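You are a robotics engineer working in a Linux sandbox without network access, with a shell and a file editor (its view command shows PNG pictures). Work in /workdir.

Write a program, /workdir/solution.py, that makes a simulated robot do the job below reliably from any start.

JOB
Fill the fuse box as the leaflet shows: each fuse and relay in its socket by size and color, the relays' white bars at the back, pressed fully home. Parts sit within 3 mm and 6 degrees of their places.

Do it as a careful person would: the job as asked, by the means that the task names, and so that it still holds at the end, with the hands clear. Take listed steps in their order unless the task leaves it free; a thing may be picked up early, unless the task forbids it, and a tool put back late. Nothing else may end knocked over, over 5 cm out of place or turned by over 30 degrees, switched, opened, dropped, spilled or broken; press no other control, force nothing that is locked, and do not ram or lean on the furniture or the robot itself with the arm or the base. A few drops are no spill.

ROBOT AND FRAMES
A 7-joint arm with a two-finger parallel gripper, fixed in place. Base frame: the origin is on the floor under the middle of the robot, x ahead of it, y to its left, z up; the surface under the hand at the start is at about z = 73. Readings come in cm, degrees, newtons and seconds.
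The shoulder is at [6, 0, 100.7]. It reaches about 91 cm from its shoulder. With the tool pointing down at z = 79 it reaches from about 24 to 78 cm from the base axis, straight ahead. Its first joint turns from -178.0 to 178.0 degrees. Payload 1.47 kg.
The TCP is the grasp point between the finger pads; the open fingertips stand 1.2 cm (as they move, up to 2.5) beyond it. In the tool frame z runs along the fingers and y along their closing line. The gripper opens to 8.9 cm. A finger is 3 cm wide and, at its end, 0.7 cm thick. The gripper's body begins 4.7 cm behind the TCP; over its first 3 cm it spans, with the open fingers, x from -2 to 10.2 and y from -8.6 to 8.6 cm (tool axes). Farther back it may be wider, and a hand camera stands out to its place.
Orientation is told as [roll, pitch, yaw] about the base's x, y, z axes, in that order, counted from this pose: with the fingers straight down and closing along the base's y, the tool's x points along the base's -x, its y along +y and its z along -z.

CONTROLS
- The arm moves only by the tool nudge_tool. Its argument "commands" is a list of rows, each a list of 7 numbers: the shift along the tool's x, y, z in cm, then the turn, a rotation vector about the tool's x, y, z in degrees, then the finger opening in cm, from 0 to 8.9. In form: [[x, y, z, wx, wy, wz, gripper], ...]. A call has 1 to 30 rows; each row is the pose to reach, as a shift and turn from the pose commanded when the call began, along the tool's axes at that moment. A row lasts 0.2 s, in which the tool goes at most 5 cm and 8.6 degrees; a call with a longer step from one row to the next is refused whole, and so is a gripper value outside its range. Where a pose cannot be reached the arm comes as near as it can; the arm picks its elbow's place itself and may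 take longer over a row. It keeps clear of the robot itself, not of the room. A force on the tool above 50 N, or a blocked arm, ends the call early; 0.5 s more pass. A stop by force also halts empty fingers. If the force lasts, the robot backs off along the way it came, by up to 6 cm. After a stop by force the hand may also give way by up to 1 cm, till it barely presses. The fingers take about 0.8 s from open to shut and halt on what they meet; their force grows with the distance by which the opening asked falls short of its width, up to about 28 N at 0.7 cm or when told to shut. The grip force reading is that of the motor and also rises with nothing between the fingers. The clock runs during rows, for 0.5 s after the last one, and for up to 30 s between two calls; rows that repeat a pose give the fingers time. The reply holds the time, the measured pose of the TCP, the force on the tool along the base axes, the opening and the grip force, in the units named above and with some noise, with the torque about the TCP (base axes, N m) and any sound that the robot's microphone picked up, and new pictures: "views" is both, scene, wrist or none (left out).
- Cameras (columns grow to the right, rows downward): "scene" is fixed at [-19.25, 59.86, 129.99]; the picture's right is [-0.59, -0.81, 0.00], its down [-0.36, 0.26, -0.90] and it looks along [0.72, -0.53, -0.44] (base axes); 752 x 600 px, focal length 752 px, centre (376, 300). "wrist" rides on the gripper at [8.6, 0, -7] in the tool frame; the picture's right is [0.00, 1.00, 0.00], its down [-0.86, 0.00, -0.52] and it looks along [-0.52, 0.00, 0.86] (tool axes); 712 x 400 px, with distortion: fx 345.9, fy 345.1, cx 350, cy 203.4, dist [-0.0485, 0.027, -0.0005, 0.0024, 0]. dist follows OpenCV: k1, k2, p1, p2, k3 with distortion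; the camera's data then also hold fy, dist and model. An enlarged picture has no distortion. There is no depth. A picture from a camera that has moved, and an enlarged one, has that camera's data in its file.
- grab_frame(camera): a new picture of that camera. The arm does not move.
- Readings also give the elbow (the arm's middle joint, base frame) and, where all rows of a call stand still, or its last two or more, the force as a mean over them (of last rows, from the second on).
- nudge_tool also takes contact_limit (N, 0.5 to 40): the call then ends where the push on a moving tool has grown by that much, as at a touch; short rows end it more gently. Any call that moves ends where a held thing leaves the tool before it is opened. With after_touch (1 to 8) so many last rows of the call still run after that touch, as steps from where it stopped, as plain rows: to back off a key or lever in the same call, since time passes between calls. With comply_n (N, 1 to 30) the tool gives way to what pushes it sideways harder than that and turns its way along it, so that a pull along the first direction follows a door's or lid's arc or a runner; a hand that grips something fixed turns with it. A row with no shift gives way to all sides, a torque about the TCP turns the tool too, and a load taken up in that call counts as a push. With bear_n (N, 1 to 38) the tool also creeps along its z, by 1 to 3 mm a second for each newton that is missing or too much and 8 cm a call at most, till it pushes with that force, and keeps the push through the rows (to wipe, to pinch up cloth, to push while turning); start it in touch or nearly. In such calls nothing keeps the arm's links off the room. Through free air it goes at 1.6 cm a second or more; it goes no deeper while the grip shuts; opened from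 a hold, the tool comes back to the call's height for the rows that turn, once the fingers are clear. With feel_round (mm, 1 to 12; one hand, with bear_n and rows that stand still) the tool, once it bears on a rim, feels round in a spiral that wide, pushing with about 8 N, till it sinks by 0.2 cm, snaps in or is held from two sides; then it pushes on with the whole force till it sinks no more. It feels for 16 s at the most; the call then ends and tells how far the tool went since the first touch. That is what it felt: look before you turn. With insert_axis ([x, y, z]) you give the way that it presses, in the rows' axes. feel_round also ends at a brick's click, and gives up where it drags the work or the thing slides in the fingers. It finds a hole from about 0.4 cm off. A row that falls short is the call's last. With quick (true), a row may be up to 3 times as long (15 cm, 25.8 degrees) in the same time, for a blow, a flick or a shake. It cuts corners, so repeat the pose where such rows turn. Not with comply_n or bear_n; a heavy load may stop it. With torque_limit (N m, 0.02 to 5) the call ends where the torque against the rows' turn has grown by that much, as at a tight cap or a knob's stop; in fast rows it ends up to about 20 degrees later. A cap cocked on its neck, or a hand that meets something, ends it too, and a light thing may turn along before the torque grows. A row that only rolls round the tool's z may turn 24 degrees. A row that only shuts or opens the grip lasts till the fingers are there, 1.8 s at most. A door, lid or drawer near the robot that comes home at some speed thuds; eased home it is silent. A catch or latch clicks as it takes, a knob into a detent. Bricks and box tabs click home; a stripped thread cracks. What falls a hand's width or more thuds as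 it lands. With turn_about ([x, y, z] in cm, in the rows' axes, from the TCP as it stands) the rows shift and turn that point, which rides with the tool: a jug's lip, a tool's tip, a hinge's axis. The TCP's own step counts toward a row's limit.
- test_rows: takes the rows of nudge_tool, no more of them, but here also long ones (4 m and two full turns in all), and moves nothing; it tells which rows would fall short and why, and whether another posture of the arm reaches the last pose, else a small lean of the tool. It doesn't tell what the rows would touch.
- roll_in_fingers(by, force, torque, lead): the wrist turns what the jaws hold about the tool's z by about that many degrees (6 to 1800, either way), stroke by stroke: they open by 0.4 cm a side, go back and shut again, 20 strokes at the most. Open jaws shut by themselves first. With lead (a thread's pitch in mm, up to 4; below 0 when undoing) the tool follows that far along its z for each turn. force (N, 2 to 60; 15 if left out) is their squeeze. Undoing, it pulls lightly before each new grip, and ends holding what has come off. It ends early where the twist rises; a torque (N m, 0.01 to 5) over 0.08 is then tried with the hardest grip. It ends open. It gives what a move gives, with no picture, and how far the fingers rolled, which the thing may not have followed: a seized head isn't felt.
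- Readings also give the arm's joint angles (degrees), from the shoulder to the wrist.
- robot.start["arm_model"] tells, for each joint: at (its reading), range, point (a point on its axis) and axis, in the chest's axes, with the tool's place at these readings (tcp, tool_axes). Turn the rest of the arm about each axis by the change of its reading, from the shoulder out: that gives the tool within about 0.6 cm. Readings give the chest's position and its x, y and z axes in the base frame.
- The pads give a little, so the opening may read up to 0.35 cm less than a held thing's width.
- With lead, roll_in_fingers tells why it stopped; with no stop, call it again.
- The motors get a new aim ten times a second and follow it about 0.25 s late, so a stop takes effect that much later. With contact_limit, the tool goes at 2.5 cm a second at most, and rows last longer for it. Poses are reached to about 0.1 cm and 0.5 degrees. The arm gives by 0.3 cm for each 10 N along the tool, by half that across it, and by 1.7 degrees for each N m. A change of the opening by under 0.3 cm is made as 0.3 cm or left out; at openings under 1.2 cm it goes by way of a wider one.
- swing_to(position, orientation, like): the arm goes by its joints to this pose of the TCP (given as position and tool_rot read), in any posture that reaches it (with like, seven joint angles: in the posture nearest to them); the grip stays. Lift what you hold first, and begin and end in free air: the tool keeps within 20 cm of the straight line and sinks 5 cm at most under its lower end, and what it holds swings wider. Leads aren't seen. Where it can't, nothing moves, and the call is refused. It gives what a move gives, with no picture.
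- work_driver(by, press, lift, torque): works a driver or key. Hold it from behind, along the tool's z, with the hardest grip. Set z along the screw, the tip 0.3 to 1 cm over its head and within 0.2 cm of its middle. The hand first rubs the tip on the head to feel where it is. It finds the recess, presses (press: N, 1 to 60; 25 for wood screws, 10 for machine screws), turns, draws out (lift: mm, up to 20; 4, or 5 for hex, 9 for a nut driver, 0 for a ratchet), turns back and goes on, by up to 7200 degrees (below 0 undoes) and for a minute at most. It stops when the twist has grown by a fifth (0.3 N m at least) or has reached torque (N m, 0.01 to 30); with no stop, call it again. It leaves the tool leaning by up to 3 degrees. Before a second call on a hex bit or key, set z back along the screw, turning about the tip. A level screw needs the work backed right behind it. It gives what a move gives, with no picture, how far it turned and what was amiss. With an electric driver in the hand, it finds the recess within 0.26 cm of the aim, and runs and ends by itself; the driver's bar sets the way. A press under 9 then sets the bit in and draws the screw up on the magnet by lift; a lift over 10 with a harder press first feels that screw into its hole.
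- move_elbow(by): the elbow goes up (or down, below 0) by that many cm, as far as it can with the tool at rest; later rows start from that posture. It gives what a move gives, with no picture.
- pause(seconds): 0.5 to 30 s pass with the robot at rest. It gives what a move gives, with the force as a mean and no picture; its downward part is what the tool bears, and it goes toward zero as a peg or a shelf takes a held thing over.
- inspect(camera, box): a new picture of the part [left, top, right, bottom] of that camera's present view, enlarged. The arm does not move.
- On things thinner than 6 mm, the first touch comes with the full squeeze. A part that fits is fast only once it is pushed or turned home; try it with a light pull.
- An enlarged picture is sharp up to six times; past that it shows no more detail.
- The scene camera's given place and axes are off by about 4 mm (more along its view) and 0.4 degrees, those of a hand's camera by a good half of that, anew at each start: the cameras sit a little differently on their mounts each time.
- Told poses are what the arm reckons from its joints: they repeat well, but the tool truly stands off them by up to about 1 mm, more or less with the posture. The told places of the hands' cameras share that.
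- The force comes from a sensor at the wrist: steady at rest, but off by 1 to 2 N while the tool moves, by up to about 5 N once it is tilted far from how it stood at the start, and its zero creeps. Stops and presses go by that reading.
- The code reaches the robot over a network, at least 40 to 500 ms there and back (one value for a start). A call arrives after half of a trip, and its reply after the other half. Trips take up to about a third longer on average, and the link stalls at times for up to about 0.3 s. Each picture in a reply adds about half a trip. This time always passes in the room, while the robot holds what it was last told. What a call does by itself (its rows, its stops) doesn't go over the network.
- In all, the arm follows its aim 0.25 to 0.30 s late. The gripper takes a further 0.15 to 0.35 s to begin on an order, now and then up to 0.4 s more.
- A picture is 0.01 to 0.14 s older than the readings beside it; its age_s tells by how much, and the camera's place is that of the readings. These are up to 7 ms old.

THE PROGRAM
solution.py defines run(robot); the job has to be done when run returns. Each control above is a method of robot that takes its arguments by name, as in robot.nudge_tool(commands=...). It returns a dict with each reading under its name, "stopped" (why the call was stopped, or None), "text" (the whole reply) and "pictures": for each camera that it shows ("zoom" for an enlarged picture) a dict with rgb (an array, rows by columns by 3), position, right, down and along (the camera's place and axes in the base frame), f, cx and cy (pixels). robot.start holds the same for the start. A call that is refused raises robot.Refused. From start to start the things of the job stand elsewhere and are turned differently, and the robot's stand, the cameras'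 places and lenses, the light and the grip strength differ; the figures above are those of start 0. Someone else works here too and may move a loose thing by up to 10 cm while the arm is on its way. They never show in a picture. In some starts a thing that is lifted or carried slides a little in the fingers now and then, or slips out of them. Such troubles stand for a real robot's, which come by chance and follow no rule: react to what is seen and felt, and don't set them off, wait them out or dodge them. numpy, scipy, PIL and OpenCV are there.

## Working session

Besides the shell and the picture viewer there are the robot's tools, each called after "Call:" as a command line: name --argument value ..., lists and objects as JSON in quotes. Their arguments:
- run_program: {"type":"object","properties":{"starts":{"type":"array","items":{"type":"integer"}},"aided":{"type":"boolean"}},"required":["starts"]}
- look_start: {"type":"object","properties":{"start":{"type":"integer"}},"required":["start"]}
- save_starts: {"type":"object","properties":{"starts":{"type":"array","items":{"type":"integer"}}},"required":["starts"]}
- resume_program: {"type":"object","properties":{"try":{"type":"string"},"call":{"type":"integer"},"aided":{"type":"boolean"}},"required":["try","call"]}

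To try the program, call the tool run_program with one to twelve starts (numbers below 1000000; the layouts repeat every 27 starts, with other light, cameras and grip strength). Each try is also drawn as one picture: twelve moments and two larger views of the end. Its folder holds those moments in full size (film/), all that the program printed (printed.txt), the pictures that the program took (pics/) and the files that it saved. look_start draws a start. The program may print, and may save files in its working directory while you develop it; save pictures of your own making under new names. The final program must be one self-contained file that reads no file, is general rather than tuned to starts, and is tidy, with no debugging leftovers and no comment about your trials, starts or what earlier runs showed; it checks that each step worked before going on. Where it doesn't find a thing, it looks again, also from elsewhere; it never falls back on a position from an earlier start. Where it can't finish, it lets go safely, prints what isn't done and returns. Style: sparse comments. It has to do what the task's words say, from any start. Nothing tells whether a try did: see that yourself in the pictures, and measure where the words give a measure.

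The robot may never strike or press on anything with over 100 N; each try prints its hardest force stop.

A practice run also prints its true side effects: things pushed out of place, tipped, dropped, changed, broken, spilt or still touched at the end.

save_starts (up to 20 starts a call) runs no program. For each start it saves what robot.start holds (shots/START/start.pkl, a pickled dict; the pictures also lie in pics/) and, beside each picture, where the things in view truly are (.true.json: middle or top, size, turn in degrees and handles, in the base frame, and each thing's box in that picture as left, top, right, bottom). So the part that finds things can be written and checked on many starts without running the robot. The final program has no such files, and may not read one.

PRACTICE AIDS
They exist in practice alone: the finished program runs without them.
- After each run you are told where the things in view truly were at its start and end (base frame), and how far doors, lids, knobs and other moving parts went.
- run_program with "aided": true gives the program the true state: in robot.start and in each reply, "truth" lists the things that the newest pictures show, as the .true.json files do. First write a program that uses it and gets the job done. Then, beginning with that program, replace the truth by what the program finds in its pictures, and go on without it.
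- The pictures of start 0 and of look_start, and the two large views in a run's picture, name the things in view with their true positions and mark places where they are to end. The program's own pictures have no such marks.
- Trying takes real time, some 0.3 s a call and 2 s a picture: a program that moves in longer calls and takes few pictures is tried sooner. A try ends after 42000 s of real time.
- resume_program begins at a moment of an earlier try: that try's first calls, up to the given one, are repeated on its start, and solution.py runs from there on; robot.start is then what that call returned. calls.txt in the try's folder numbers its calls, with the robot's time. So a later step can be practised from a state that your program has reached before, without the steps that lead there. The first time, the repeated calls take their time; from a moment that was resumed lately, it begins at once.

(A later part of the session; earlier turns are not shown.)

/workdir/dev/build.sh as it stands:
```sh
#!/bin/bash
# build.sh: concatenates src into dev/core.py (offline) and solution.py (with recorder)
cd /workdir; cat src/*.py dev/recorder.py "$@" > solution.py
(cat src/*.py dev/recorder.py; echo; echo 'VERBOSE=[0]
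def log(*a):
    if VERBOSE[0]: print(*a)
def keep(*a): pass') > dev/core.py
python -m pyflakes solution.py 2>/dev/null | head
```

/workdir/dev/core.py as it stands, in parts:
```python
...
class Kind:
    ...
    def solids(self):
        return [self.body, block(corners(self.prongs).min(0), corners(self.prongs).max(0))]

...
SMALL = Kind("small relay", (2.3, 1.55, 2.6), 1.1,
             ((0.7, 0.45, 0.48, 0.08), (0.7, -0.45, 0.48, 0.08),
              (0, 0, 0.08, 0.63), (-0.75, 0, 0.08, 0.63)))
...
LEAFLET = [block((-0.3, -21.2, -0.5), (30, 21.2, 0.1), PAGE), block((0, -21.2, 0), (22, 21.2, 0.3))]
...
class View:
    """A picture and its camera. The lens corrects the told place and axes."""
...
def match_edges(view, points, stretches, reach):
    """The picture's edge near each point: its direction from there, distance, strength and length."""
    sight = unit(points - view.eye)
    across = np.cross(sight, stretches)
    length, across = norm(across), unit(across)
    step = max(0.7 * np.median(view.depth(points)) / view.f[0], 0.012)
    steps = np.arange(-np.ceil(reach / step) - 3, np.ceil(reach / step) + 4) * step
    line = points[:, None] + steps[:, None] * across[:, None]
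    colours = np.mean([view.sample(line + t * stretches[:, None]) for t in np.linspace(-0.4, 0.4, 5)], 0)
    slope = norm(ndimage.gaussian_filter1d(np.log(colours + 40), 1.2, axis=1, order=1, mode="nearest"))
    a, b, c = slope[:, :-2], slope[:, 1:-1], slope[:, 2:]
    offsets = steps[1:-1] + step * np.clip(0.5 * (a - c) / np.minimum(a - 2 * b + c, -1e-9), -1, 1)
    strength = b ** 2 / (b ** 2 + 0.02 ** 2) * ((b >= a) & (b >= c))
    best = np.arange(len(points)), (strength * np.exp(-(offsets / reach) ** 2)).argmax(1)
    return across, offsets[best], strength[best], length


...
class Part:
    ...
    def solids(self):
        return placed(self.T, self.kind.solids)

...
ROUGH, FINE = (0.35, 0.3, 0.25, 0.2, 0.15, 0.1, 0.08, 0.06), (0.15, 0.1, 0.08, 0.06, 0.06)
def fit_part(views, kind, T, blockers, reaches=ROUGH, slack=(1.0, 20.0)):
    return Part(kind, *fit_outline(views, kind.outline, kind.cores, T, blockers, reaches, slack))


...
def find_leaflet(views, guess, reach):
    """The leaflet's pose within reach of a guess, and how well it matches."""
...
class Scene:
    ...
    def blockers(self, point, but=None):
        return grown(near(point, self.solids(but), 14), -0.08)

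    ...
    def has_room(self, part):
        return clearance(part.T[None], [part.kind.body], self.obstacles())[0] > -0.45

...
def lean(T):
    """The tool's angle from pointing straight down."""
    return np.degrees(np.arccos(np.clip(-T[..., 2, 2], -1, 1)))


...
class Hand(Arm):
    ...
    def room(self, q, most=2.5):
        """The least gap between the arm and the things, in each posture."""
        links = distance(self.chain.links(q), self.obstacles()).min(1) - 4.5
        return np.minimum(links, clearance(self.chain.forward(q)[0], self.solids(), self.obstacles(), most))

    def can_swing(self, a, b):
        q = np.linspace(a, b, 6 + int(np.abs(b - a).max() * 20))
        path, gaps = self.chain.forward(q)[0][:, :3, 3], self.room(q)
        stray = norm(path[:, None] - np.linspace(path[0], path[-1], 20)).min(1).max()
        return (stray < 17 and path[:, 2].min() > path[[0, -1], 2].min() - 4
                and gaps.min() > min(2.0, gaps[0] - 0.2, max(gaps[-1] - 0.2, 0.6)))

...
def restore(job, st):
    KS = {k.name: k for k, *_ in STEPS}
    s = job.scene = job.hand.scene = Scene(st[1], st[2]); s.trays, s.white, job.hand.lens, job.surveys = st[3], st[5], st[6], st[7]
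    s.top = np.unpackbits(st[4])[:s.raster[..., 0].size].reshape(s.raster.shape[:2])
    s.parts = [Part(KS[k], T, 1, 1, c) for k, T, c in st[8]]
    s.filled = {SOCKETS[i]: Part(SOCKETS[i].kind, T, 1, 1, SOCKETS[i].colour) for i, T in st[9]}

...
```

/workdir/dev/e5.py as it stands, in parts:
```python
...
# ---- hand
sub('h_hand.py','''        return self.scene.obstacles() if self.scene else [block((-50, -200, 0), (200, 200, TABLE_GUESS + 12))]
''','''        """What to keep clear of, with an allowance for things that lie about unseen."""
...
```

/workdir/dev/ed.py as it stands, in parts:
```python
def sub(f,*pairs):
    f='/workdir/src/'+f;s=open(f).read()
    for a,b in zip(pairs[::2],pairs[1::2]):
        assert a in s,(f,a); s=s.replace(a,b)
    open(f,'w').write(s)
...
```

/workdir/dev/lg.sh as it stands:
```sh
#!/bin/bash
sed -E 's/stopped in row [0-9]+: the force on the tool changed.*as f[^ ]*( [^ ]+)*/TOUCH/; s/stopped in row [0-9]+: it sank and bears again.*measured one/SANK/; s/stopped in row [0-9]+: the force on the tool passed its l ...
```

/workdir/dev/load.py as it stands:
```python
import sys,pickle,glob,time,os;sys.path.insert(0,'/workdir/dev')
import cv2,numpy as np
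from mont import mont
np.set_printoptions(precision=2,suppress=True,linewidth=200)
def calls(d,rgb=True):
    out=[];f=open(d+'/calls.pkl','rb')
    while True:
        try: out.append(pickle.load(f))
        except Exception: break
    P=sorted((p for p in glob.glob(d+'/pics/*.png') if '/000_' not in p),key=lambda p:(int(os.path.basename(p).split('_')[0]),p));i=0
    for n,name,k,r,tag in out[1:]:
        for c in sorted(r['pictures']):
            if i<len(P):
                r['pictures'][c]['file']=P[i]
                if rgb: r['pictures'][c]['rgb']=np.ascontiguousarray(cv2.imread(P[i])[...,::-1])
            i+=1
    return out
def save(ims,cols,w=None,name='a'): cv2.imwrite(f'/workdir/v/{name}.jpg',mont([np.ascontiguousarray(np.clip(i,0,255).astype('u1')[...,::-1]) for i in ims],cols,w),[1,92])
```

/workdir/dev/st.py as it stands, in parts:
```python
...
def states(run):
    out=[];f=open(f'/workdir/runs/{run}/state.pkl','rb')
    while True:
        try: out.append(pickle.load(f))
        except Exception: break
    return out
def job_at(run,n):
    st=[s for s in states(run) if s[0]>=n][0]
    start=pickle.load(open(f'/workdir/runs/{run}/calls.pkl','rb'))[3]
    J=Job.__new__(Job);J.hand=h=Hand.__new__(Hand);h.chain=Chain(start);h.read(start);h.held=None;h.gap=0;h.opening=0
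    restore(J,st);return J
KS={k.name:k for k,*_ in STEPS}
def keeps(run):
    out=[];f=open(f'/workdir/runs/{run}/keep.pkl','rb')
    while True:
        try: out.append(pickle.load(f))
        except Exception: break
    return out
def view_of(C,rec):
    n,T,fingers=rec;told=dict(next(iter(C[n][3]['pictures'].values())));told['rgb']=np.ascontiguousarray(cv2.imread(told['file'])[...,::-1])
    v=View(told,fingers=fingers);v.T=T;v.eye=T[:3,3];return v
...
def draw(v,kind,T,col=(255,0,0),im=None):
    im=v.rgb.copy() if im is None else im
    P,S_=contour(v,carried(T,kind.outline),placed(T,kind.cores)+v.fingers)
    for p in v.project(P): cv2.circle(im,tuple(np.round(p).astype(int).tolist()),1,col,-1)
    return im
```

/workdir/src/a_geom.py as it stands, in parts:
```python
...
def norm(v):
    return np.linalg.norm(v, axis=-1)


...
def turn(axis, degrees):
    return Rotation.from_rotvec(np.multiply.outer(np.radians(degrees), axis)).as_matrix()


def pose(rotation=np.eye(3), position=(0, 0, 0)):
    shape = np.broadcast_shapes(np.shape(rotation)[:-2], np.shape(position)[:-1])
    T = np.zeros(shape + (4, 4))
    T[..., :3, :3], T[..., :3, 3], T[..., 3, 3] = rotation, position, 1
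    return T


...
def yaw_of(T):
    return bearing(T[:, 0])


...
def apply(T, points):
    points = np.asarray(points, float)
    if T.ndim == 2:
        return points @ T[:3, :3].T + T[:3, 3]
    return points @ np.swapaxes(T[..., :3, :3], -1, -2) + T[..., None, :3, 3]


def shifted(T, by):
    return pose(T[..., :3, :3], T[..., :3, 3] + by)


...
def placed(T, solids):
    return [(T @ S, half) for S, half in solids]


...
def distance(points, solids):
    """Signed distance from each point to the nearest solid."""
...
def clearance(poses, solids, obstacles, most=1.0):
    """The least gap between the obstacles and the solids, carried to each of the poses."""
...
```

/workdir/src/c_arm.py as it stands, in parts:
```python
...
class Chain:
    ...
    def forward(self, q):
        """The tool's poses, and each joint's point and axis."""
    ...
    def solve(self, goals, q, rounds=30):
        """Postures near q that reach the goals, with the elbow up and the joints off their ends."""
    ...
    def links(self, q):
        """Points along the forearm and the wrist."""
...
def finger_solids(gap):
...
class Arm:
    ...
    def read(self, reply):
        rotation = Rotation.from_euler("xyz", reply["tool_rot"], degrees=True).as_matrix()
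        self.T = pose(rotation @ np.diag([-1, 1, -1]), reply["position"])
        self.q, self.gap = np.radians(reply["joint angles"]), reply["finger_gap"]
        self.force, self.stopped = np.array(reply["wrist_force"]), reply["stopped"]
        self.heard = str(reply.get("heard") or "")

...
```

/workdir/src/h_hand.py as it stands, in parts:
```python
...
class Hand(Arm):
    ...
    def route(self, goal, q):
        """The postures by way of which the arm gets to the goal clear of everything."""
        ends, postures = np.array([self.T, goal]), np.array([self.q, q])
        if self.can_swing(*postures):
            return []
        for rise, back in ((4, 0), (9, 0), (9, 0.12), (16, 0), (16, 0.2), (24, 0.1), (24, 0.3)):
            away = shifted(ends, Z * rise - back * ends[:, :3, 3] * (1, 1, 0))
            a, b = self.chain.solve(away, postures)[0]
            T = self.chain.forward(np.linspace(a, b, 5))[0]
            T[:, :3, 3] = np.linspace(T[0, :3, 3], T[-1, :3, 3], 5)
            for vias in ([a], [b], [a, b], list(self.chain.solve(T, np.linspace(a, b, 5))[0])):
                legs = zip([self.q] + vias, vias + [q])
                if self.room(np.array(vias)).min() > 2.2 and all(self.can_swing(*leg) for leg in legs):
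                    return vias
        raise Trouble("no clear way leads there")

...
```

```bash
cd /workdir && dev/lg.sh 015_start8 | sed -n '/CHAOS drop 306/,/pick/p' | cut -c1-140; dev/lg.sh 015_start8 | grep leaflet | head -3; cd dev; cat > t24.py <<'EOF'
from st import *
for run,n,a,b,held in (('015_start8',1191,[-51,-22,-1,143,22,65,-61],[54,-24,0,144,155,-49,-111],0),('015_start12',467,[-12,56,1,57,33,70,-21],[-16,50,0,75,-127,-41,29],0),('015_start14',711,[95,74,-69,148,-156,1,-104],[-21,58,0,48,23,85,65],1)):
    J=job_at(run,0);restore(J,[s for s in states(run) if s[0]<=n][-1]);h=J.hand;h.q=np.radians(a);q=np.radians(b);postures=np.array([h.q,q]);ends=h.chain.forward(postures)[0];h.T=ends[0]
    if held: h.held=Part(SMALL,pose(turn(X,180),(0,0,2.2)));h.gap=2.3;J.scene.parts=[p for p in J.scene.parts if norm((p.middle-h.position)[:2])>3.5]
    print(run,n,lean(ends))
    for rise, back in ((9, 0), (16, 0), (16, 0.2), (24, 0.1), (24, 0.3)):
        away = shifted(ends, Z * rise - back * ends[:, :3, 3] * (1, 1, 0))
        (a, b),ok = h.chain.solve(away, postures)
        T = h.chain.forward(np.linspace(a, b, 5))[0]
        T[:, :3, 3] = np.linspace(T[0, :3, 3], T[-1, :3, 3], 5)
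        v,ok2=h.chain.solve(T, np.linspace(a, b, 5));v=list(v);w=list(np.linspace(a,b,5))
        print(rise,back,ok*1,ok2*1,h.room(np.array(v)).round(1),[h.can_swing(*l)*1 for l in zip([h.q]+v,v+[q])]*np.ones(6,int),'plain',h.room(np.array(w)).round(1),[h.can_swing(*l)*1 for l in zip([h.q]+w,w+[q])]*np.ones(6,int))
EOF
python t24.py
```

```text
CHAOS drop 306 [62.82 -4.18 84.97]
TROUBLE 310 the part slipped out of the fingers 
leaflet 1.3132364805310557 [80.02 -5.27 72.99] 0.1871124621957837
 survey 358 17 17 24 [array([58.46, 28.43]), array([ 58.47, -28.57])]
 seen [78.27 13.63 73.79] 3 grey large relay [80.02 12.43 75.22] [ 0.02 -0.09 1. ] 0.35 40 lean 0.34 0.38
 seen [78.47 -4.37 73.79] 3 grey large relay [80.23 -3.12 74.55] [ 0.21 -0.04 0.98] 0.38 37 lean 0.35 0.46
 seen [78.71 -6.87 73.79] 3 None cartridge fuse [80.48 -5.46 73.52] [ 0.96 -0.1 0.27] 0.45 14 lean 0.44 0.36
 seen [ 64.12 -40.58 73.79] 3 None maxi fuse [ 64.87 -39.93 75.34] [ 0.02 -0.08 1. ] 0.31 35 lean 0.31 0.29
 seen [56.78 16.19 73.79] 3 grey large relay [56.52 16.94 75.72] [-0.04 0. 1. ] 0.32 43 lean 0.32 0.38
 seen [ 50.16 -25.55 73.79] 3 orange maxi fuse [ 52.15 -25.7 75.91] [0.01 0. 1. ] 0.59 26 lean 0.57 0.43
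 seen [ 57.37 -40.32 73.79] 3 yellow cartridge fuse [ 56.04 -38.8 73.42] [-0.86 0.5 0. ] 0.71 7 lean 0.74 0.30
 seen [ 49.88 -37.8 73.79] 3 yellow cartridge fuse [ 51.03 -38.38 73.9 ] [-1. 0.01 0.02] 0.61 15 lean 0.61 0.42
 box spot [55.81 -0.58 78.55] 0.6 47
 box spot [53.44 -5.55 78.82] 0.53 36
 box spot [53.46 9.27 78.53] 0.48 45
 box spot [57.38 9.22 78.58] 0.47 41
 box spot [65.68 -2.39 78.65] 0.42 54
 box spot [62.92 7.66 78.49] 0.42 42
 box spot [54.65 6.88 78.43] 0.4 47
 box spot [54.51 4.02 78.4 ] 0.4 44
 box spot [57.18 6.93 78.35] 0.39 44
 box spot [57.21 3.48 78.59] 0.37 54
 box spot [58.19 -7.13 78.58] 0.37 47
 box spot [61.56 2.26 78.79] 0.37 54
 box spot [61.41 -4.66 78.65] 0.37 52
 box spot [57.43 -5.1 79.44] 0.37 42
 box spot [61.8 0.31 78.37] 0.36 52
 box spot [55.95 -2.91 78.39] 0.35 43
 box spot [64.73 -4.77 79.59] 0.35 50
 seen [55.81 -0.58 78.55] 3 grey large relay [55.8 -0.61 78.51] [-0. 0. -1.] 0.9 52
SOCKET large relay 3 (grey) call 455 time (790, 153, 961)
CHAOS drag
 drag 455 [55.8 -0.61 78.51] [0.71 0.71 0. ]
 on it [ 0.06 -0.04 1.11] [-1.4 -0.1 0.9]
 on it [-0.03 0.04 1.12] [-1.4 -0.4 2.1]
 dragged [0.71 0.54 1.21] [-1.9 -2. 3.9]
 seen [56.51 -0.07 78.51] 3 grey large relay [56.33 -0.17 78.5 ] [-0. 0. -1.] 0.89 52
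 pick 471 grey large relay [56.33 -0.17 78.5 ] cost 5.1 width 2.8 open 4.0 skew 0 lean 45 -> 45
leaflet 1.382930211182572 [76.87 -5.58 73. ] 7.019567464173879
leaflet 1.3132364805310557 [80.02 -5.27 72.99] 0.1871124621957837
leaflet 1.3142704096947102 [80.02 -5.45 72.99] 0.6755920566034637
015_start8 1191 [20.65 23.03]
9 0 [1 1] [1 1 0 1 1] [2.5 2.5 2.5 2.5 2.5] [1 1 0 1 1 1] plain [2.5 2.5 2.5 2.5 2.5] [1 1 1 1 1 1]
16 0 [1 0] [1 1 0 1 0] [2.5 2.5 2.5 2.5 2.5] [1 1 0 1 1 1] plain [2.5 2.5 2.5 2.5 2.5] [1 1 1 1 1 1]
16 0.2 [1 0] [1 1 0 1 0] [2.5 2.5 2.5 2.5 2.5] [1 1 0 1 1 1] plain [2.5 2.5 2.5 2.5 2.5] [1 1 1 1 1 1]
24 0.1 [1 0] [1 1 0 1 0] [2.5 2.5 2.5 2.5 2.5] [1 1 0 1 1 1] plain [2.5 2.5 2.5 2.5 2.5] [1 1 1 1 1 1]
24 0.3 [1 0] [1 1 0 1 0] [2.5 2.5 2.5 2.5 2.5] [1 1 0 1 1 1] plain [2.5 2.5 2.5 2.5 2.5] [1 1 1 1 1 1]
015_start12 467 [31.62 40.87]
9 0 [1 1] [1 1 1 1 1] [2.5 2.5 2.5 2.5 2.5] [1 1 1 0 0 1] plain [2.5 2.5 2.5 2.5 2.5] [1 1 1 1 1 1]
16 0 [1 1] [1 1 1 1 1] [2.5 2.5 2.5 2.5 2.5] [1 1 1 0 1 1] plain [2.5 2.5 2.5 2.5 2.5] [1 1 1 1 1 1]
16 0.2 [1 1] [1 1 1 1 1] [2.5 2.5 2.5 2.5 2.5] [1 1 1 0 1 1] plain [2.5 2.5 2.5 2.5 2.5] [1 1 1 1 1 1]
24 0.1 [1 1] [1 1 1 1 1] [2.5 2.5 2.5 2.5 2.5] [1 1 1 0 1 1] plain [2.5 2.5 2.5 2.5 2.5] [1 1 1 1 1 1]
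24 0.3 [1 1] [1 1 1 1 1] [2.5 2.5 2.5 2.5 2.5] [1 1 1 0 1 1] plain [2.5 2.5 2.5 2.5 2.5] [1 1 1 1 1 1]
015_start14 711 [65.65 25.11]
9 0 [1 1] [1 1 1 1 1] [2.5 2.5 2.5 2.5 2.5] [1 1 0 1 1 1] plain [ 2.5  2.5 -3.4 -0.2  2.5] [1 1 0 1 1 1]
16 0 [1 0] [1 1 1 1 1] [2.5 2.5 2.5 2.5 2.5] [1 1 0 1 1 1] plain [2.5 2.5 0.5 2.5 2.5] [1 1 0 1 1 1]
16 0.2 [1 1] [1 1 1 1 1] [2.5 2.5 2.5 2.5 2.5] [1 1 1 0 1 1] plain [2.5 2.5 1.6 2.5 2.5] [1 1 1 0 1 1]
24 0.1 [1 1] [1 1 1 1 1] [2.5 2.5 2.5 2.5 2.5] [1 1 1 0 1 1] plain [2.5 2.5 2.5 2.5 2.5] [1 1 1 1 1 1]
24 0.3 [0 1] [0 1 1 1 1] [2.5 2.5 2.5 2.5 2.5] [1 1 0 0 1 1] plain [2.5 2.5 2.5 2.5 2.5] [1 1 1 1 1 1]
```

```bash
cd /workdir && for r in 014_start26 014_start6 014_start1 015_start8 015_start9 015_start10 015_start12 015_start13 015_start14; do echo $r $(dev/lg.sh $r | grep -E "^(leaflet|box )" | head -3 | sed -E 's/([0-9]\.[0-9]{2})[0-9]+/\1/g' | cut -c1-48); done; cd dev; cat > t21.py <<'EOF'
from st import *
C=calls('/workdir/runs/015_start8',False)
ims=[]
g=[c for c in C if c[1]=='grab_frame']
for c in g[3:5]+[c for c in g if c[0]>310][:2]:
    p=c[3]['pictures']['wrist'];print(c[0],p['position']);ims.append(cv2.imread(p['file'])[...,::-1])
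save(ims,2,640)
ST=states('015_start8')
for s in ST[:5]: print(s[0],s[2][:3,3],yaw_of(s[2]))
EOF
python t21.py
```

```text
014_start26 leaflet 1.30 [79.03 -5.05 73. ] -8.26 box [59.48 -5.03 77.24] 0.01 [ 0.17 -0.28 0.38 - leaflet 1.32 [79.16 -5.31 73.01] -8.02
014_start6 leaflet 1.41 [76.29 9.62 73. ] -15.92 box [59.5 5.01 77.15] 0.00 [ 0.14 -0.05 -0.52 0. leaflet 1.39 [77.38 9.04 72.92] -13.26
014_start1 leaflet 1.40 [81.18 -9.11 73. ] 4.63 box [64.49 0.04 77.22] 0.07 [ 0.08 -0.3 -0.43 -0 leaflet 1.41 [81.31 -9.31 72.99] 4.96
015_start8 leaflet 1.38 [76.87 -5.58 73. ] 7.01 box [59.48 -0.07 77.22] -0.15 [ 0.01 -0.35 0.24 leaflet 1.31 [80.02 -5.27 72.99] 0.18
015_start9 leaflet 1.32 [79.93 6.73 73. ] -3.54 box [59.47 -4.94 77.21] -0.00 [ 0.13 -0.42 -0.63 leaflet 1.30 [80.58 6.76 72.98] -3.80
015_start10 leaflet 1.28 [85.62 -9.6 73. ] -4.34 box [64.52 -5.02 77.27] -0.04 [ 0.1 -0.13 -0.01 leaflet 1.28 [85.98 -9.47 73.04] -4.44
015_start12 leaflet 1.31 [80.25 2.8 73. ] -2.55 box [59.55 4.98 77.25] -0.03 [ 0.17 -0.55 -0.77 leaflet 1.32 [81.13 2.84 73.02] -2.89
015_start13 leaflet 1.25 [90.53 -9.1 73. ] -10.38 box [69.52 -0. 77.29] 0.03 [ 0.18 -0.3 0.18 0.04 leaflet 1.25 [90.84 -9.55 73.06] -9.67
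015_start14 leaflet 1.30 [90.01 -8.97 73. ] 12.56 box [69.49 -9.93 77.21] -0.04 [ 0.11 -0.03 0.25 leaflet 1.30 [90.08 -9.19 72.98] 12.26
11 [ 58.44 -14.38 110.32]
14 [ 58.39  14.51 110.32]
314 [ 58.87 -14.62 110.32]
317 [ 58.84  14.3  110.32]
229 [77.12 -5.78 73.  ] 7.009363382541224
263 [77.12 -5.78 73.  ] 7.009363382541224
290 [77.12 -5.78 73.  ] 7.009363382541224
455 [80.1  -5.65 72.99] 0.5646634826039457
528 [80.1  -5.65 72.99] 0.5646634826039457
```

View /workdir/v/a.jpg

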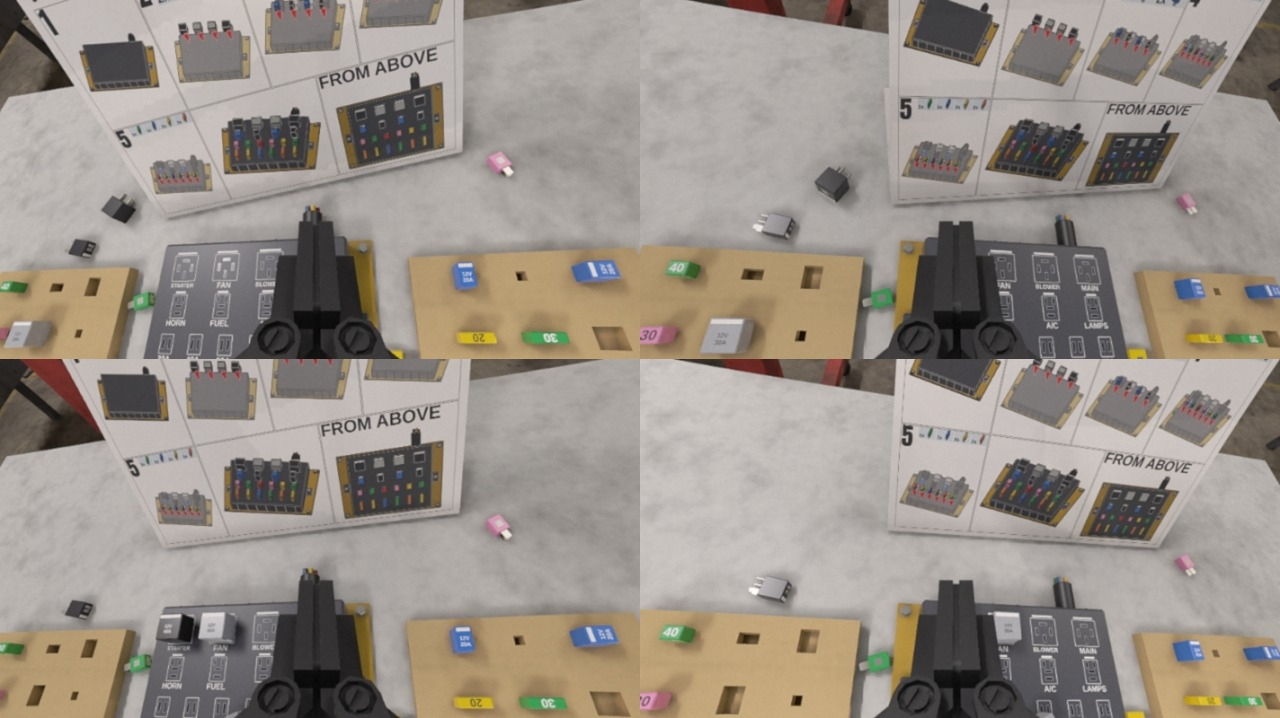

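```bash
cd /workdir/dev; cat > t21.py <<'EOF'
from st import *
run='015_start8';C=calls('/workdir/runs/'+run,False);ST=states(run);J=job_at(run,0);h=J.hand
A,B=ST[0][2],ST[3][2];ob=placed(A,LEAFLET);q0=None
for n,name,k,r,t in C[:312]:
    if 'position' in r:
        h.read(r)
        if q0 is not None:
            q=np.linspace(q0,h.q,25);g=clearance(h.chain.forward(q)[0],h.solids(),ob,9).min();l=distance(h.chain.links(q),ob).min()-4.5
            if min(g,l)<3.2: print(n,name,h.position,'hand %.1f links %.1f'%(g,l),h.force,h.stopped and h.stopped[:40])
        q0=h.q
    if name=='grab_frame' and n>8:
        told=dict(r['pictures']['wrist']);told['rgb']=np.ascontiguousarray(cv2.imread(told['file'])[...,::-1]);v=View(told,ST[0][6],placed(h.T,finger_solids(h.gap)))
        a,b=(find_leaflet([v],T,(.5,.5,1))[0] for T in (A,B))
        if max(a,b)>.15: print(n,'      pic %.2f %.2f'%(a,b))
EOF
python t21.py
```

```text
11       pic 0.68 0.38
14       pic 0.73 0.43
26       pic 0.26 0.18
38       pic 0.29 0.15
41       pic 0.24 0.07
124 swing_to [71.54 23.23 86.13] hand 2.9 links 13.5 [0.1 0.2 0.7] None
125 pause [71.55 23.22 86.14] hand 2.9 links 13.5 [-0.1  0.2  0.3] None
127 swing_to [71.61 23.2  90.03] hand 2.9 links 13.5 [0.  0.3 0. ] None
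128 swing_to [81.27  9.69 88.33] hand -0.7 links 15.7 [-0.3 -0.5 -0.4] None
129 swing_to [85.67  6.22 90.84] hand -2.8 links 16.1 [-0.9 -0.7 -1. ] None
130 swing_to [80.94 12.47 89.76] hand -2.7 links 18.3 [-0.9 -0.2 -1.4] None
131 swing_to [63.81 19.45 86.21] hand 0.4 links 22.8 [-1.2  0.8 -0.5] None
227 swing_to [ 76.14 -23.64  85.  ] hand 2.6 links 15.5 [-0.6 -0.4 -0.7] None
228 pause [ 76.14 -23.64  85.03] hand 2.6 links 15.5 [-0.7 -0.6 -0.5] None
230 swing_to [ 76.15 -23.62  89.02] hand 2.6 links 15.5 [-0.6 -1.1 -0.5] None
231 swing_to [ 78.56 -12.96  88.11] hand 2.4 links 15.0 [-0.3 -0.8 -0.7] None
232 swing_to [79.28 -1.33 87.18] hand 1.9 links 14.8 [-0.8 -1.  -1.1] None
233 swing_to [77.79 11.05 86.03] hand 1.3 links 15.1 [-1.  -0.9 -1.8] None
234 swing_to [73.75 23.2  84.5 ] hand 1.4 links 19.9 [-1.4 -1.5 -1.2] None
248       pic 0.26 0.28
305       pic 0.22 0.27
```

```bash
cd /workdir/dev && cat > e6.py <<'EOF'
from ed import *
sub('h_hand.py','''            T = self.chain.forward(np.linspace(a, b, 5))[0]
            T[:, :3, 3] = np.linspace(T[0, :3, 3], T[-1, :3, 3], 5)
            for vias in ([a], [b], [a, b], list(self.chain.solve(T, np.linspace(a, b, 5))[0])):
''','''            for vias in ([a], [b], *(list(np.linspace(a, b, count)) for count in (2, 3, 5, 9))):
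''')
EOF
python e6.py && ./build.sh
cat > t25.py <<'EOF'
from st import *
rows=[]
for run in '014_start26 014_start6 014_start1 015_start8 015_start9 015_start10 015_start12 015_start13 015_start14'.split():
    C=calls('/workdir/runs/'+run,False)
    for k in keeps(run):
        if k[0]!='seen': continue
        kind=KS[k[2]];c=apply(k[3],Z*(kind.size[2]-kind.pin)/2)
        tr=[x for v in k[1] for x in C[v[0]][3].get('truth') or []]
        d=[(norm(np.array(x['centre'])-c),x['name']) for x in tr];d=min(d) if d else (99,'')
        good=d[0]<.3 and d[1]==f'{k[6]} {k[2]}'
        rows.append((good,k[4],k[5],(k[4]-.35-.15*(k[3][2,2]<-.8))*k[5],run[-7:],k[1][0][0],k[6],k[2],d,len(k[1]),len(tr)//len(k[1])))
G=[r for r in rows if r[0]];B=[r for r in rows if not r[0]]
print(len(G),len(B))
f=lambda r:'%.2f %3.0f %4.1f %s %d %s %s | %.2f %s %d %d'%(*r[1:8],*r[8],*r[9:])
print('good, lowest share');[print(f(r)) for r in sorted(G,key=lambda r:r[1])[:6]]
print('good, lowest evidence');[print(f(r)) for r in sorted(G,key=lambda r:r[3])[:6]]
print('bad');[print(f(r)) for r in sorted(B,key=lambda r:-r[3])[:24]]
EOF
(python t25.py > /tmp/o2 & timeout 550 python t23.py 015_start8 015_start12 015_start14 015_start10 > /tmp/o1 2>&1; wait); cat /tmp/o1 /tmp/o2 | sed 's/  */ /g'
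```

```text
015_start8 363 no way False [70.03 18.88 82.66] [77.33 13.52 86.97] [ 2.5 -0.26] [ 25. 38. -0. 98. -75. 40. 73.] [11. 59. -0. 45. -1. 71. 11.]
015_start8 372 no way False [74.87 -6.17 86.4 ] [77.22 2.36 85.1 ] [ 2.5 -1.03] [-7. 39. -1. 83. 14. 44. 82.] [ 11. 59. 0. 51. -34. 73. 21.]
015_start8 385 no way False [ 75.13 -11.13 85.79] [77.47 -0.14 85.1 ] [ 2.5 -0.98] [-15. 44. 0. 76. 27. 52. 20.] [ 9. 58. 0. 53. -34. 71. 19.]
015_start8 Counter({0: 200, 1: 39, 2: 15, 3: 15, 5: 1}) 32
015_start12 Counter({0: 318, 1: 52, 3: 18, 2: 11}) 25
015_start14 Counter({0: 287, 1: 41, 2: 13, 3: 7, 5: 2}) 21
015_start10 909 no way False [33.62 34.24 95.31] [ 58.42 -21.68 81.32] [2.5 0.5] [ 55. -12. 3. 137. -27. 46. 76.] [ -4. 43. -0. 93. -56. 76. 119.]
015_start10 Counter({0: 387, 1: 44, 3: 18, 2: 14}) 30
413 257
good, lowest share
0.57 51 11.5 start12 346 grey large relay | 0.03 grey large relay 3 16
0.63 54 15.1 _start6 161 grey large relay | 0.12 grey large relay 3 16
0.65 54 15.9 _start8 490 grey large relay | 0.07 grey large relay 3 16
0.67 52 16.6 _start6 174 grey large relay | 0.12 grey large relay 3 16
0.67 54 17.3 _start6 412 grey large relay | 0.07 grey large relay 3 16
0.69 54 18.1 start14 347 grey large relay | 0.07 grey large relay 3 16
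good, lowest evidence
0.88 15 8.2 _start9 96 pink cartridge fuse | 0.08 pink cartridge fuse 2 16
0.82 21 10.1 start13 121 pink cartridge fuse | 0.15 pink cartridge fuse 2 16
0.57 51 11.5 start12 346 grey large relay | 0.03 grey large relay 3 16
0.96 20 12.5 _start1 145 blue small relay | 0.05 blue small relay 2 16
0.88 24 12.5 _start6 149 pink cartridge fuse | 0.03 pink cartridge fuse 3 16
0.86 25 12.7 _start8 114 pink cartridge fuse | 0.14 pink cartridge fuse 3 16
bad
0.92 48 27.2 _start8 1419 blue maxi fuse | 22.89 yellow maxi fuse 3 16
0.92 48 27.1 _start1 127 yellow maxi fuse | 17.08 green cartridge fuse 3 16
0.93 47 27.1 start14 124 blue maxi fuse | 7.87 black small relay 3 16
0.92 48 27.0 start10 6518 yellow maxi fuse | 11.70 orange maxi fuse 3 16
0.91 48 26.9 start12 156 orange maxi fuse | 6.82 orange maxi fuse 3 16
0.91 48 26.8 start13 109 blue maxi fuse | 18.98 black small relay 3 16
0.91 48 26.7 start12 1972 blue maxi fuse | 20.73 yellow maxi fuse 3 16
0.91 48 26.6 _start8 1609 yellow maxi fuse | 17.86 yellow maxi fuse 3 16
0.91 48 26.6 start12 1787 blue maxi fuse | 20.72 yellow maxi fuse 3 16
0.91 48 26.6 start12 2702 blue maxi fuse | 20.70 yellow maxi fuse 3 16
0.91 48 26.6 start12 1763 blue maxi fuse | 20.79 yellow maxi fuse 3 16
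0.91 48 26.6 start12 2653 blue maxi fuse | 20.74 yellow maxi fuse 3 16
0.91 48 26.6 start12 2256 blue maxi fuse | 20.72 yellow maxi fuse 3 16
0.91 48 26.5 start12 2328 blue maxi fuse | 20.73 yellow maxi fuse 3 16
0.91 48 26.5 start12 2539 blue maxi fuse | 20.68 yellow maxi fuse 3 16
0.91 48 26.5 start12 1811 blue maxi fuse | 20.75 yellow maxi fuse 3 16
0.91 48 26.5 start12 2726 blue maxi fuse | 20.75 yellow maxi fuse 3 16
0.91 48 26.5 start12 1902 blue maxi fuse | 20.78 yellow maxi fuse 3 16
0.91 48 26.5 start12 2400 blue maxi fuse | 20.68 yellow maxi fuse 3 16
0.91 48 26.5 start12 1878 blue maxi fuse | 20.64 yellow maxi fuse 3 16
0.90 48 26.5 _start9 135 yellow maxi fuse | 16.67 orange maxi fuse 3 16
0.91 48 26.5 start12 2352 blue maxi fuse | 20.70 yellow maxi fuse 3 16
0.92 46 26.5 start14 1775 orange maxi fuse | 12.71 black small relay 3 16
0.90 48 26.5 start12 2677 blue maxi fuse | 20.76 yellow maxi fuse 3 16
```

```bash
cd /workdir/dev && sed -i 's/B=\[r for r in rows if not r\[0\]\]/B=[r for r in rows if not r[0] and not (r[7]=="maxi fuse" and r[1]>.8 and r[8][0]>2)]/; s/^print(.good.*//' t25.py && python t25.py | sed 's/  */ /g'
```

```text
413 167
bad
0.91 24 13.2 _start8 97 None cartridge fuse | 0.12 pink cartridge fuse 3 16
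0.65 30 9.2 _start9 673 grey large relay | 16.63 black large relay 3 16
0.59 29 7.1 start10 1499 orange maxi fuse | 7.00 yellow maxi fuse 3 16
0.64 24 7.0 _start6 324 black small relay | 0.76 black large relay 3 16
0.77 16 7.0 start10 3025 None small relay | 19.26 green cartridge fuse 3 16
0.59 26 6.2 _start8 407 orange maxi fuse | 7.03 yellow maxi fuse 3 16
0.70 17 6.0 start10 4061 None small relay | 7.77 orange maxi fuse 3 16
0.70 17 6.0 start10 2365 None small relay | 7.77 orange maxi fuse 3 16
0.70 17 5.9 start10 4519 None small relay | 7.78 orange maxi fuse 3 16
0.69 17 5.9 start10 1169 None small relay | 7.78 orange maxi fuse 3 16
0.57 27 5.9 start13 819 grey large relay | 17.02 black large relay 3 16
0.53 33 5.8 _start6 116 grey large relay | 18.66 black large relay 3 16
0.49 42 5.8 _start9 770 black large relay | 5.63 black large relay 3 16
0.57 26 5.8 _start6 258 yellow maxi fuse | 6.58 yellow cartridge fuse 3 16
0.49 37 5.3 _start9 798 None maxi fuse | 3.81 yellow cartridge fuse 3 16
0.51 33 5.2 start10 5151 None maxi fuse | 15.80 black large relay 3 16
0.66 16 4.9 start10 354 None small relay | 6.80 orange maxi fuse 3 16
0.58 21 4.9 start10 920 None small relay | 6.78 orange maxi fuse 3 16
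0.56 21 4.4 start10 1042 None cartridge fuse | 16.01 grey large relay 3 16
0.57 20 4.3 start10 782 None cartridge fuse | 16.41 black large relay 3 16
0.49 30 4.2 start10 4108 orange maxi fuse | 7.18 yellow maxi fuse 3 16
0.63 15 4.2 start10 5573 None small relay | 17.53 grey large relay 3 16
0.56 20 4.2 start10 801 None cartridge fuse | 16.31 grey large relay 3 16
0.64 14 4.1 _start6 286 yellow cartridge fuse | 6.84 orange maxi fuse 3 16
```

```bash
cd /workdir/dev && cat > t21.py <<'EOF'
from st import *
ims=[]
for run,n in (('015_start9',673),('015_start10',1499),('014_start6',324),('015_start12',346)):
    C=calls('/workdir/runs/'+run,False)
    k=[k for k in keeps(run) if k[0]=='seen' and k[1][0][0]==n][0];kind=KS[k[2]];print(k[3][:3,3],k[3][2,:3])
    for rec in k[1]:
        v=view_of(C,rec);ims.append(draw(v,kind,k[3])[:,106:606])
save(ims,3,380)
EOF
python t21.py
```

```text
[ 82.01 -12.42  74.63] [-1.   -0.04 -0.03]
[ 57.15 -30.65  74.81] [-0.   -0.01  1.  ]
[ 45.97 -38.45  74.22] [1.   0.01 0.04]
[ 34.4  -30.58  74.4 ] [-0.01 -1.   -0.01]
```

View /workdir/v/a.jpg

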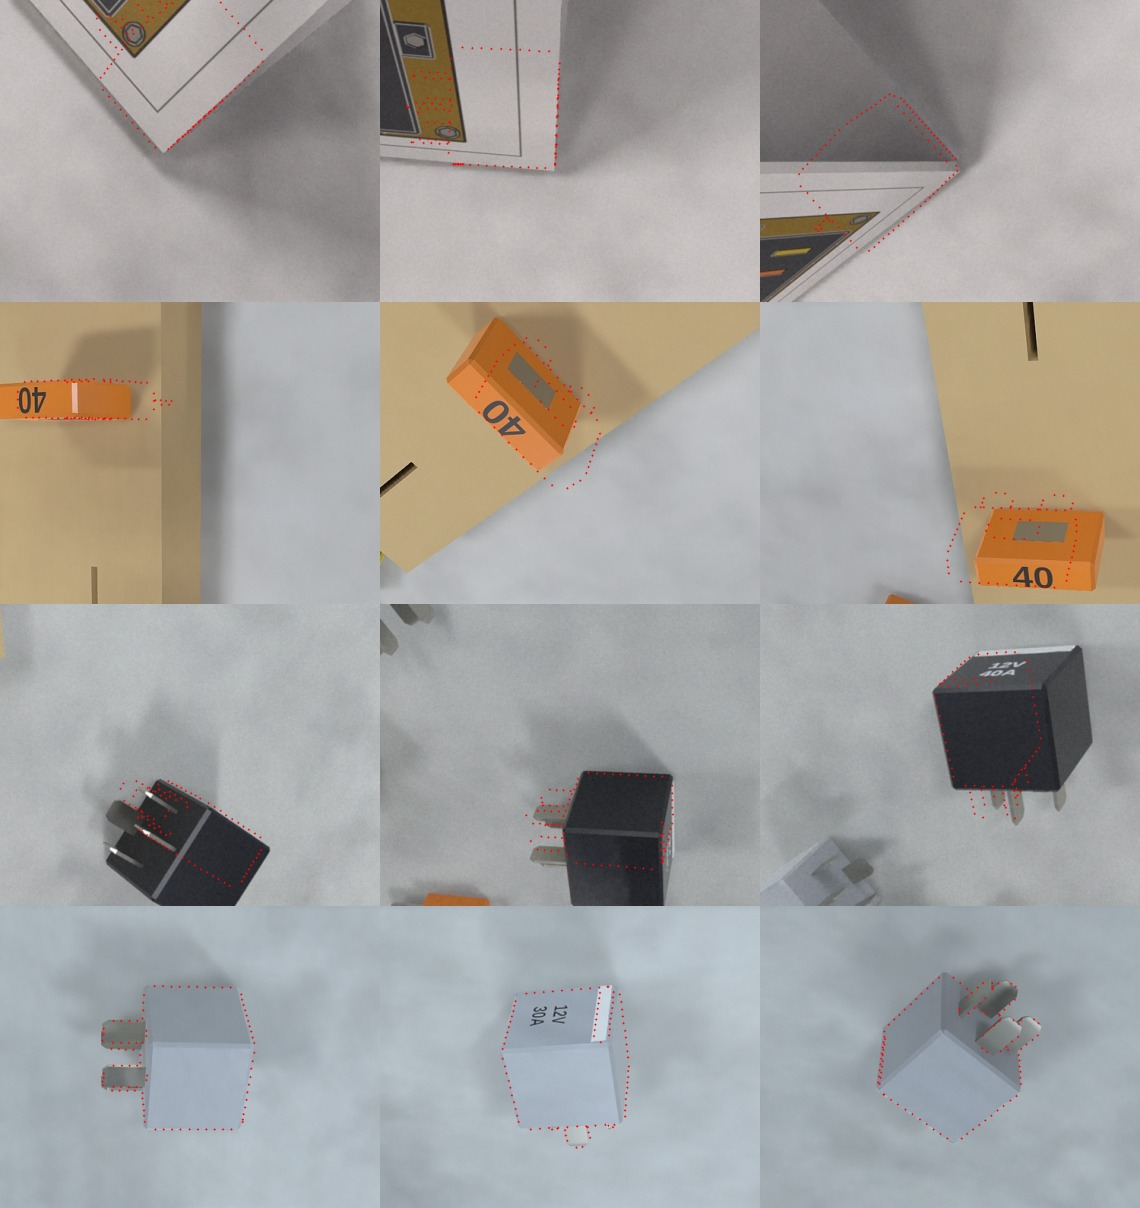

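```bash
cd /workdir/dev && cat > t26.py <<'EOF'
from st import *
import inspect
src=inspect.getsource(core.match_edges).replace('0.02 ** 2','EDGE[0] ** 2');core.EDGE=[.02];exec(src,core.__dict__)
rows=[]
for run in sys.argv[2:]:
    C=calls('/workdir/runs/'+run,False);J=job_at(run,0);J.scene.parts=[]
    for k in keeps(run):
        if k[0]!='seen' or k[4]>.8 or k[1][0][0]>2500: continue
        kind=KS[k[2]];c=apply(k[3],Z*(kind.size[2]-kind.pin)/2)
        tr=[x for v in k[1] for x in C[v[0]][3].get('truth') or []]
        d=[(norm(np.array(x['centre'])-c),x['name']) for x in tr];d=min(d) if d else (99,'')
        good=d[0]<.3 and d[1]==f'{k[6]} {k[2]}'
        V=[view_of(C,r) for r in k[1]];o=[]
        for e in (.02,.013,.009,.006):
            core.EDGE[0]=e;f=fit_part(V,kind,k[3],J.scene.blockers(c),ROUGH);o.append((f.share,f.evidence))
        rows.append((good,J.scene.has_room(f) and bool(k[6]),np.array(o),run,k[1][0][0]))
pickle.dump(rows,open(sys.argv[1],'wb'))
EOF
(python t26.py /tmp/a.pkl 014_start26 014_start6 014_start1 015_start8 015_start9 & python t26.py /tmp/b.pkl 015_start10 015_start12 015_start13 015_start14; wait); python - <<'EOF'
import pickle,numpy as np
np.set_printoptions(precision=2,suppress=True,linewidth=200)
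R=pickle.load(open('/tmp/a.pkl','rb'))+pickle.load(open('/tmp/b.pkl','rb'))
G=np.array([r[2] for r in R if r[0]]);B=np.array([r[2] for r in R if not r[0] and r[1]]);print(len(G),len(B))
for i in range(4): print('good share',np.sort(G[:,i,0])[:5],'ev',np.sort(G[:,i,1])[:3],'| bad share',np.sort(B[:,i,0])[::-1][:6],'ev',np.sort(B[:,i,1])[::-1][:6])
EOF
```

```text
20 16
good share [0.57 0.62 0.65 0.67 0.67] ev [11.43 14.79 14.93] | bad share [0.72 0.7  0.64 0.51 0.5  0.5 ] ev [9.26 6.77 5.13 5.   3.58 2.82]
good share [0.68 0.73 0.73 0.75 0.76] ev [16.72 17.49 20.36] | bad share [0.74 0.7  0.69 0.58 0.57 0.52] ev [10.8  10.4   7.21  5.7   5.01  3.32]
good share [0.75 0.79 0.79 0.81 0.82] ev [18.7  20.36 23.4 ] | bad share [0.77 0.73 0.72 0.62 0.62 0.54] ev [12.78 11.95  8.51  6.51  4.8   4.65]
good share [0.81 0.84 0.85 0.86 0.87] ev [19.52 23.45 25.44] | bad share [0.77 0.73 0.71 0.69 0.66 0.59] ev [15.8  13.4   9.79  8.3   8.06  6.45]
```

```bash
cd /workdir/dev && cat > t27.py <<'EOF'
from st import *
import inspect
src=inspect.getsource(core.match_edges).replace('0.02 ** 2','EDGE[0] ** 2');core.EDGE=[.02];exec(src,core.__dict__)
rows=[]
for run in sys.argv[2:]:
    C=calls('/workdir/runs/'+run,False);J=job_at(run,0);J.scene.parts=[]
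    for k in keeps(run):
        if k[0]=='seen' or k[1][0][0]>2000: continue
        kind=KS[k[2]];mid=Z*(kind.size[2]-kind.pin)/2;c=apply(k[7],mid)
        tr=[x for v in k[1] for x in C[v[0]][3].get('truth') or []]
        t=min([np.array(x['centre']) for x in tr]+[np.zeros(3)],key=lambda p:norm(p-c))
        V=[view_of(C,r) for r in k[1]];o=[]
        for e in (.02,.013):
            core.EDGE[0]=e;f=fit_part(V,kind,k[7],J.scene.blockers(c),(.2,*FINE),(.1,2)) if k[0]=='hover' else fit_part(V,kind,k[7],[],FINE,(.1,2))
            o.append((f.share,norm(apply(f.T,mid)-t)))
        rows.append((k[0],norm(t-c),np.array(o),run,k[1][0][0],k[2]))
pickle.dump(rows,open(sys.argv[1],'wb'))
EOF
(python t27.py /tmp/a.pkl 014_start26 014_start6 014_start1 015_start8 015_start9 & python t27.py /tmp/b.pkl 015_start10 015_start12 015_start13 015_start14; wait); python - <<'EOF'
import pickle,numpy as np
np.set_printoptions(precision=2,suppress=True,linewidth=200)
R=pickle.load(open('/tmp/a.pkl','rb'))+pickle.load(open('/tmp/b.pkl','rb'))
for w in ('hover','held'):
    H=sorted([r for r in R if r[0]==w],key=lambda r:r[2][0,0])
    for r in H[:20]: print(w,'%.2f'%r[1],r[2][:,0],r[3][-7:],r[4],r[5][:5],end=' | ')
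    E=np.array([r[2][:,1] for r in H if r[1]<.25]);print('\nerr',len(E),(E.mean(0)*10),E.max(0),np.percentile([r[2][:,0] for r in H],[5,10,50],axis=0).T)
EOF
```

```text
hover 7.01 [0.01 0.02] start12 264 large | hover 6.16 [0.05 0.1 ] _start9 1619 maxi  | hover 0.10 [0.65 0.68] start12 1563 maxi  | hover 7.77 [0.67 0.7 ] start12 1467 maxi  | hover 0.03 [0.69 0.77] _start1 286 large | hover 0.11 [0.71 0.78] start14 398 large | hover 0.10 [0.71 0.8 ] start14 372 large | hover 0.04 [0.72 0.8 ] start12 331 large | hover 0.05 [0.72 0.82] start26 274 large | hover 0.14 [0.74 0.81] start12 1135 cartr | hover 0.04 [0.75 0.84] start10 264 large | hover 0.09 [0.78 0.85] _start1 723 cartr | hover 0.09 [0.78 0.84] _start6 817 cartr | hover 0.06 [0.78 0.87] _start1 650 cartr | hover 0.12 [0.79 0.87] _start6 399 large | hover 0.05 [0.79 0.89] _start8 1051 cartr | hover 0.12 [0.8  0.84] start14 1594 maxi  | hover 0.05 [0.81 0.86] _start1 310 large | hover 0.07 [0.81 0.88] _start9 263 large | hover 0.07 [0.81 0.87] start10 430 large | 
err 244 [0.93 0.93] [0.2 0.2] [[0.79 0.84 0.91]
 [0.85 0.87 0.93]]
held 0.17 [0.24 0.28] start14 698 small | held 0.16 [0.39 0.44] start13 1202 cartr | held 0.32 [0.5  0.54] start12 607 small | held 0.26 [0.51 0.52] _start8 1034 cartr | held 0.13 [0.54 0.59] _start6 529 small | held 0.31 [0.61 0.67] _start6 619 small | held 0.98 [0.61 0.63] start12 631 small | held 1.00 [0.62 0.64] start12 609 small | held 0.14 [0.63 0.55] _start6 911 cartr | held 0.97 [0.64 0.68] start12 620 small | held 0.37 [0.66 0.69] start12 1683 maxi  | held 0.17 [0.66 0.64] _start8 1228 cartr | held 0.92 [0.71 0.73] start12 643 small | held 0.99 [0.73 0.75] start12 629 small | held 0.79 [0.75 0.77] start12 618 small | held 0.04 [0.75 0.8 ] start14 462 small | held 0.26 [0.76 0.8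 ] start13 953 small | held 13.46 [0.77 0.77] start14 1860 maxi  | held 0.26 [0.77 0.8 ] start12 1447 cartr | held 0.12 [0.78 0.84] start14 1312 cartr | 
err 341 [0.96 0.95] [0.28 0.27] [[0.79 0.83 0.9 ]
 [0.8  0.86 0.92]]
```

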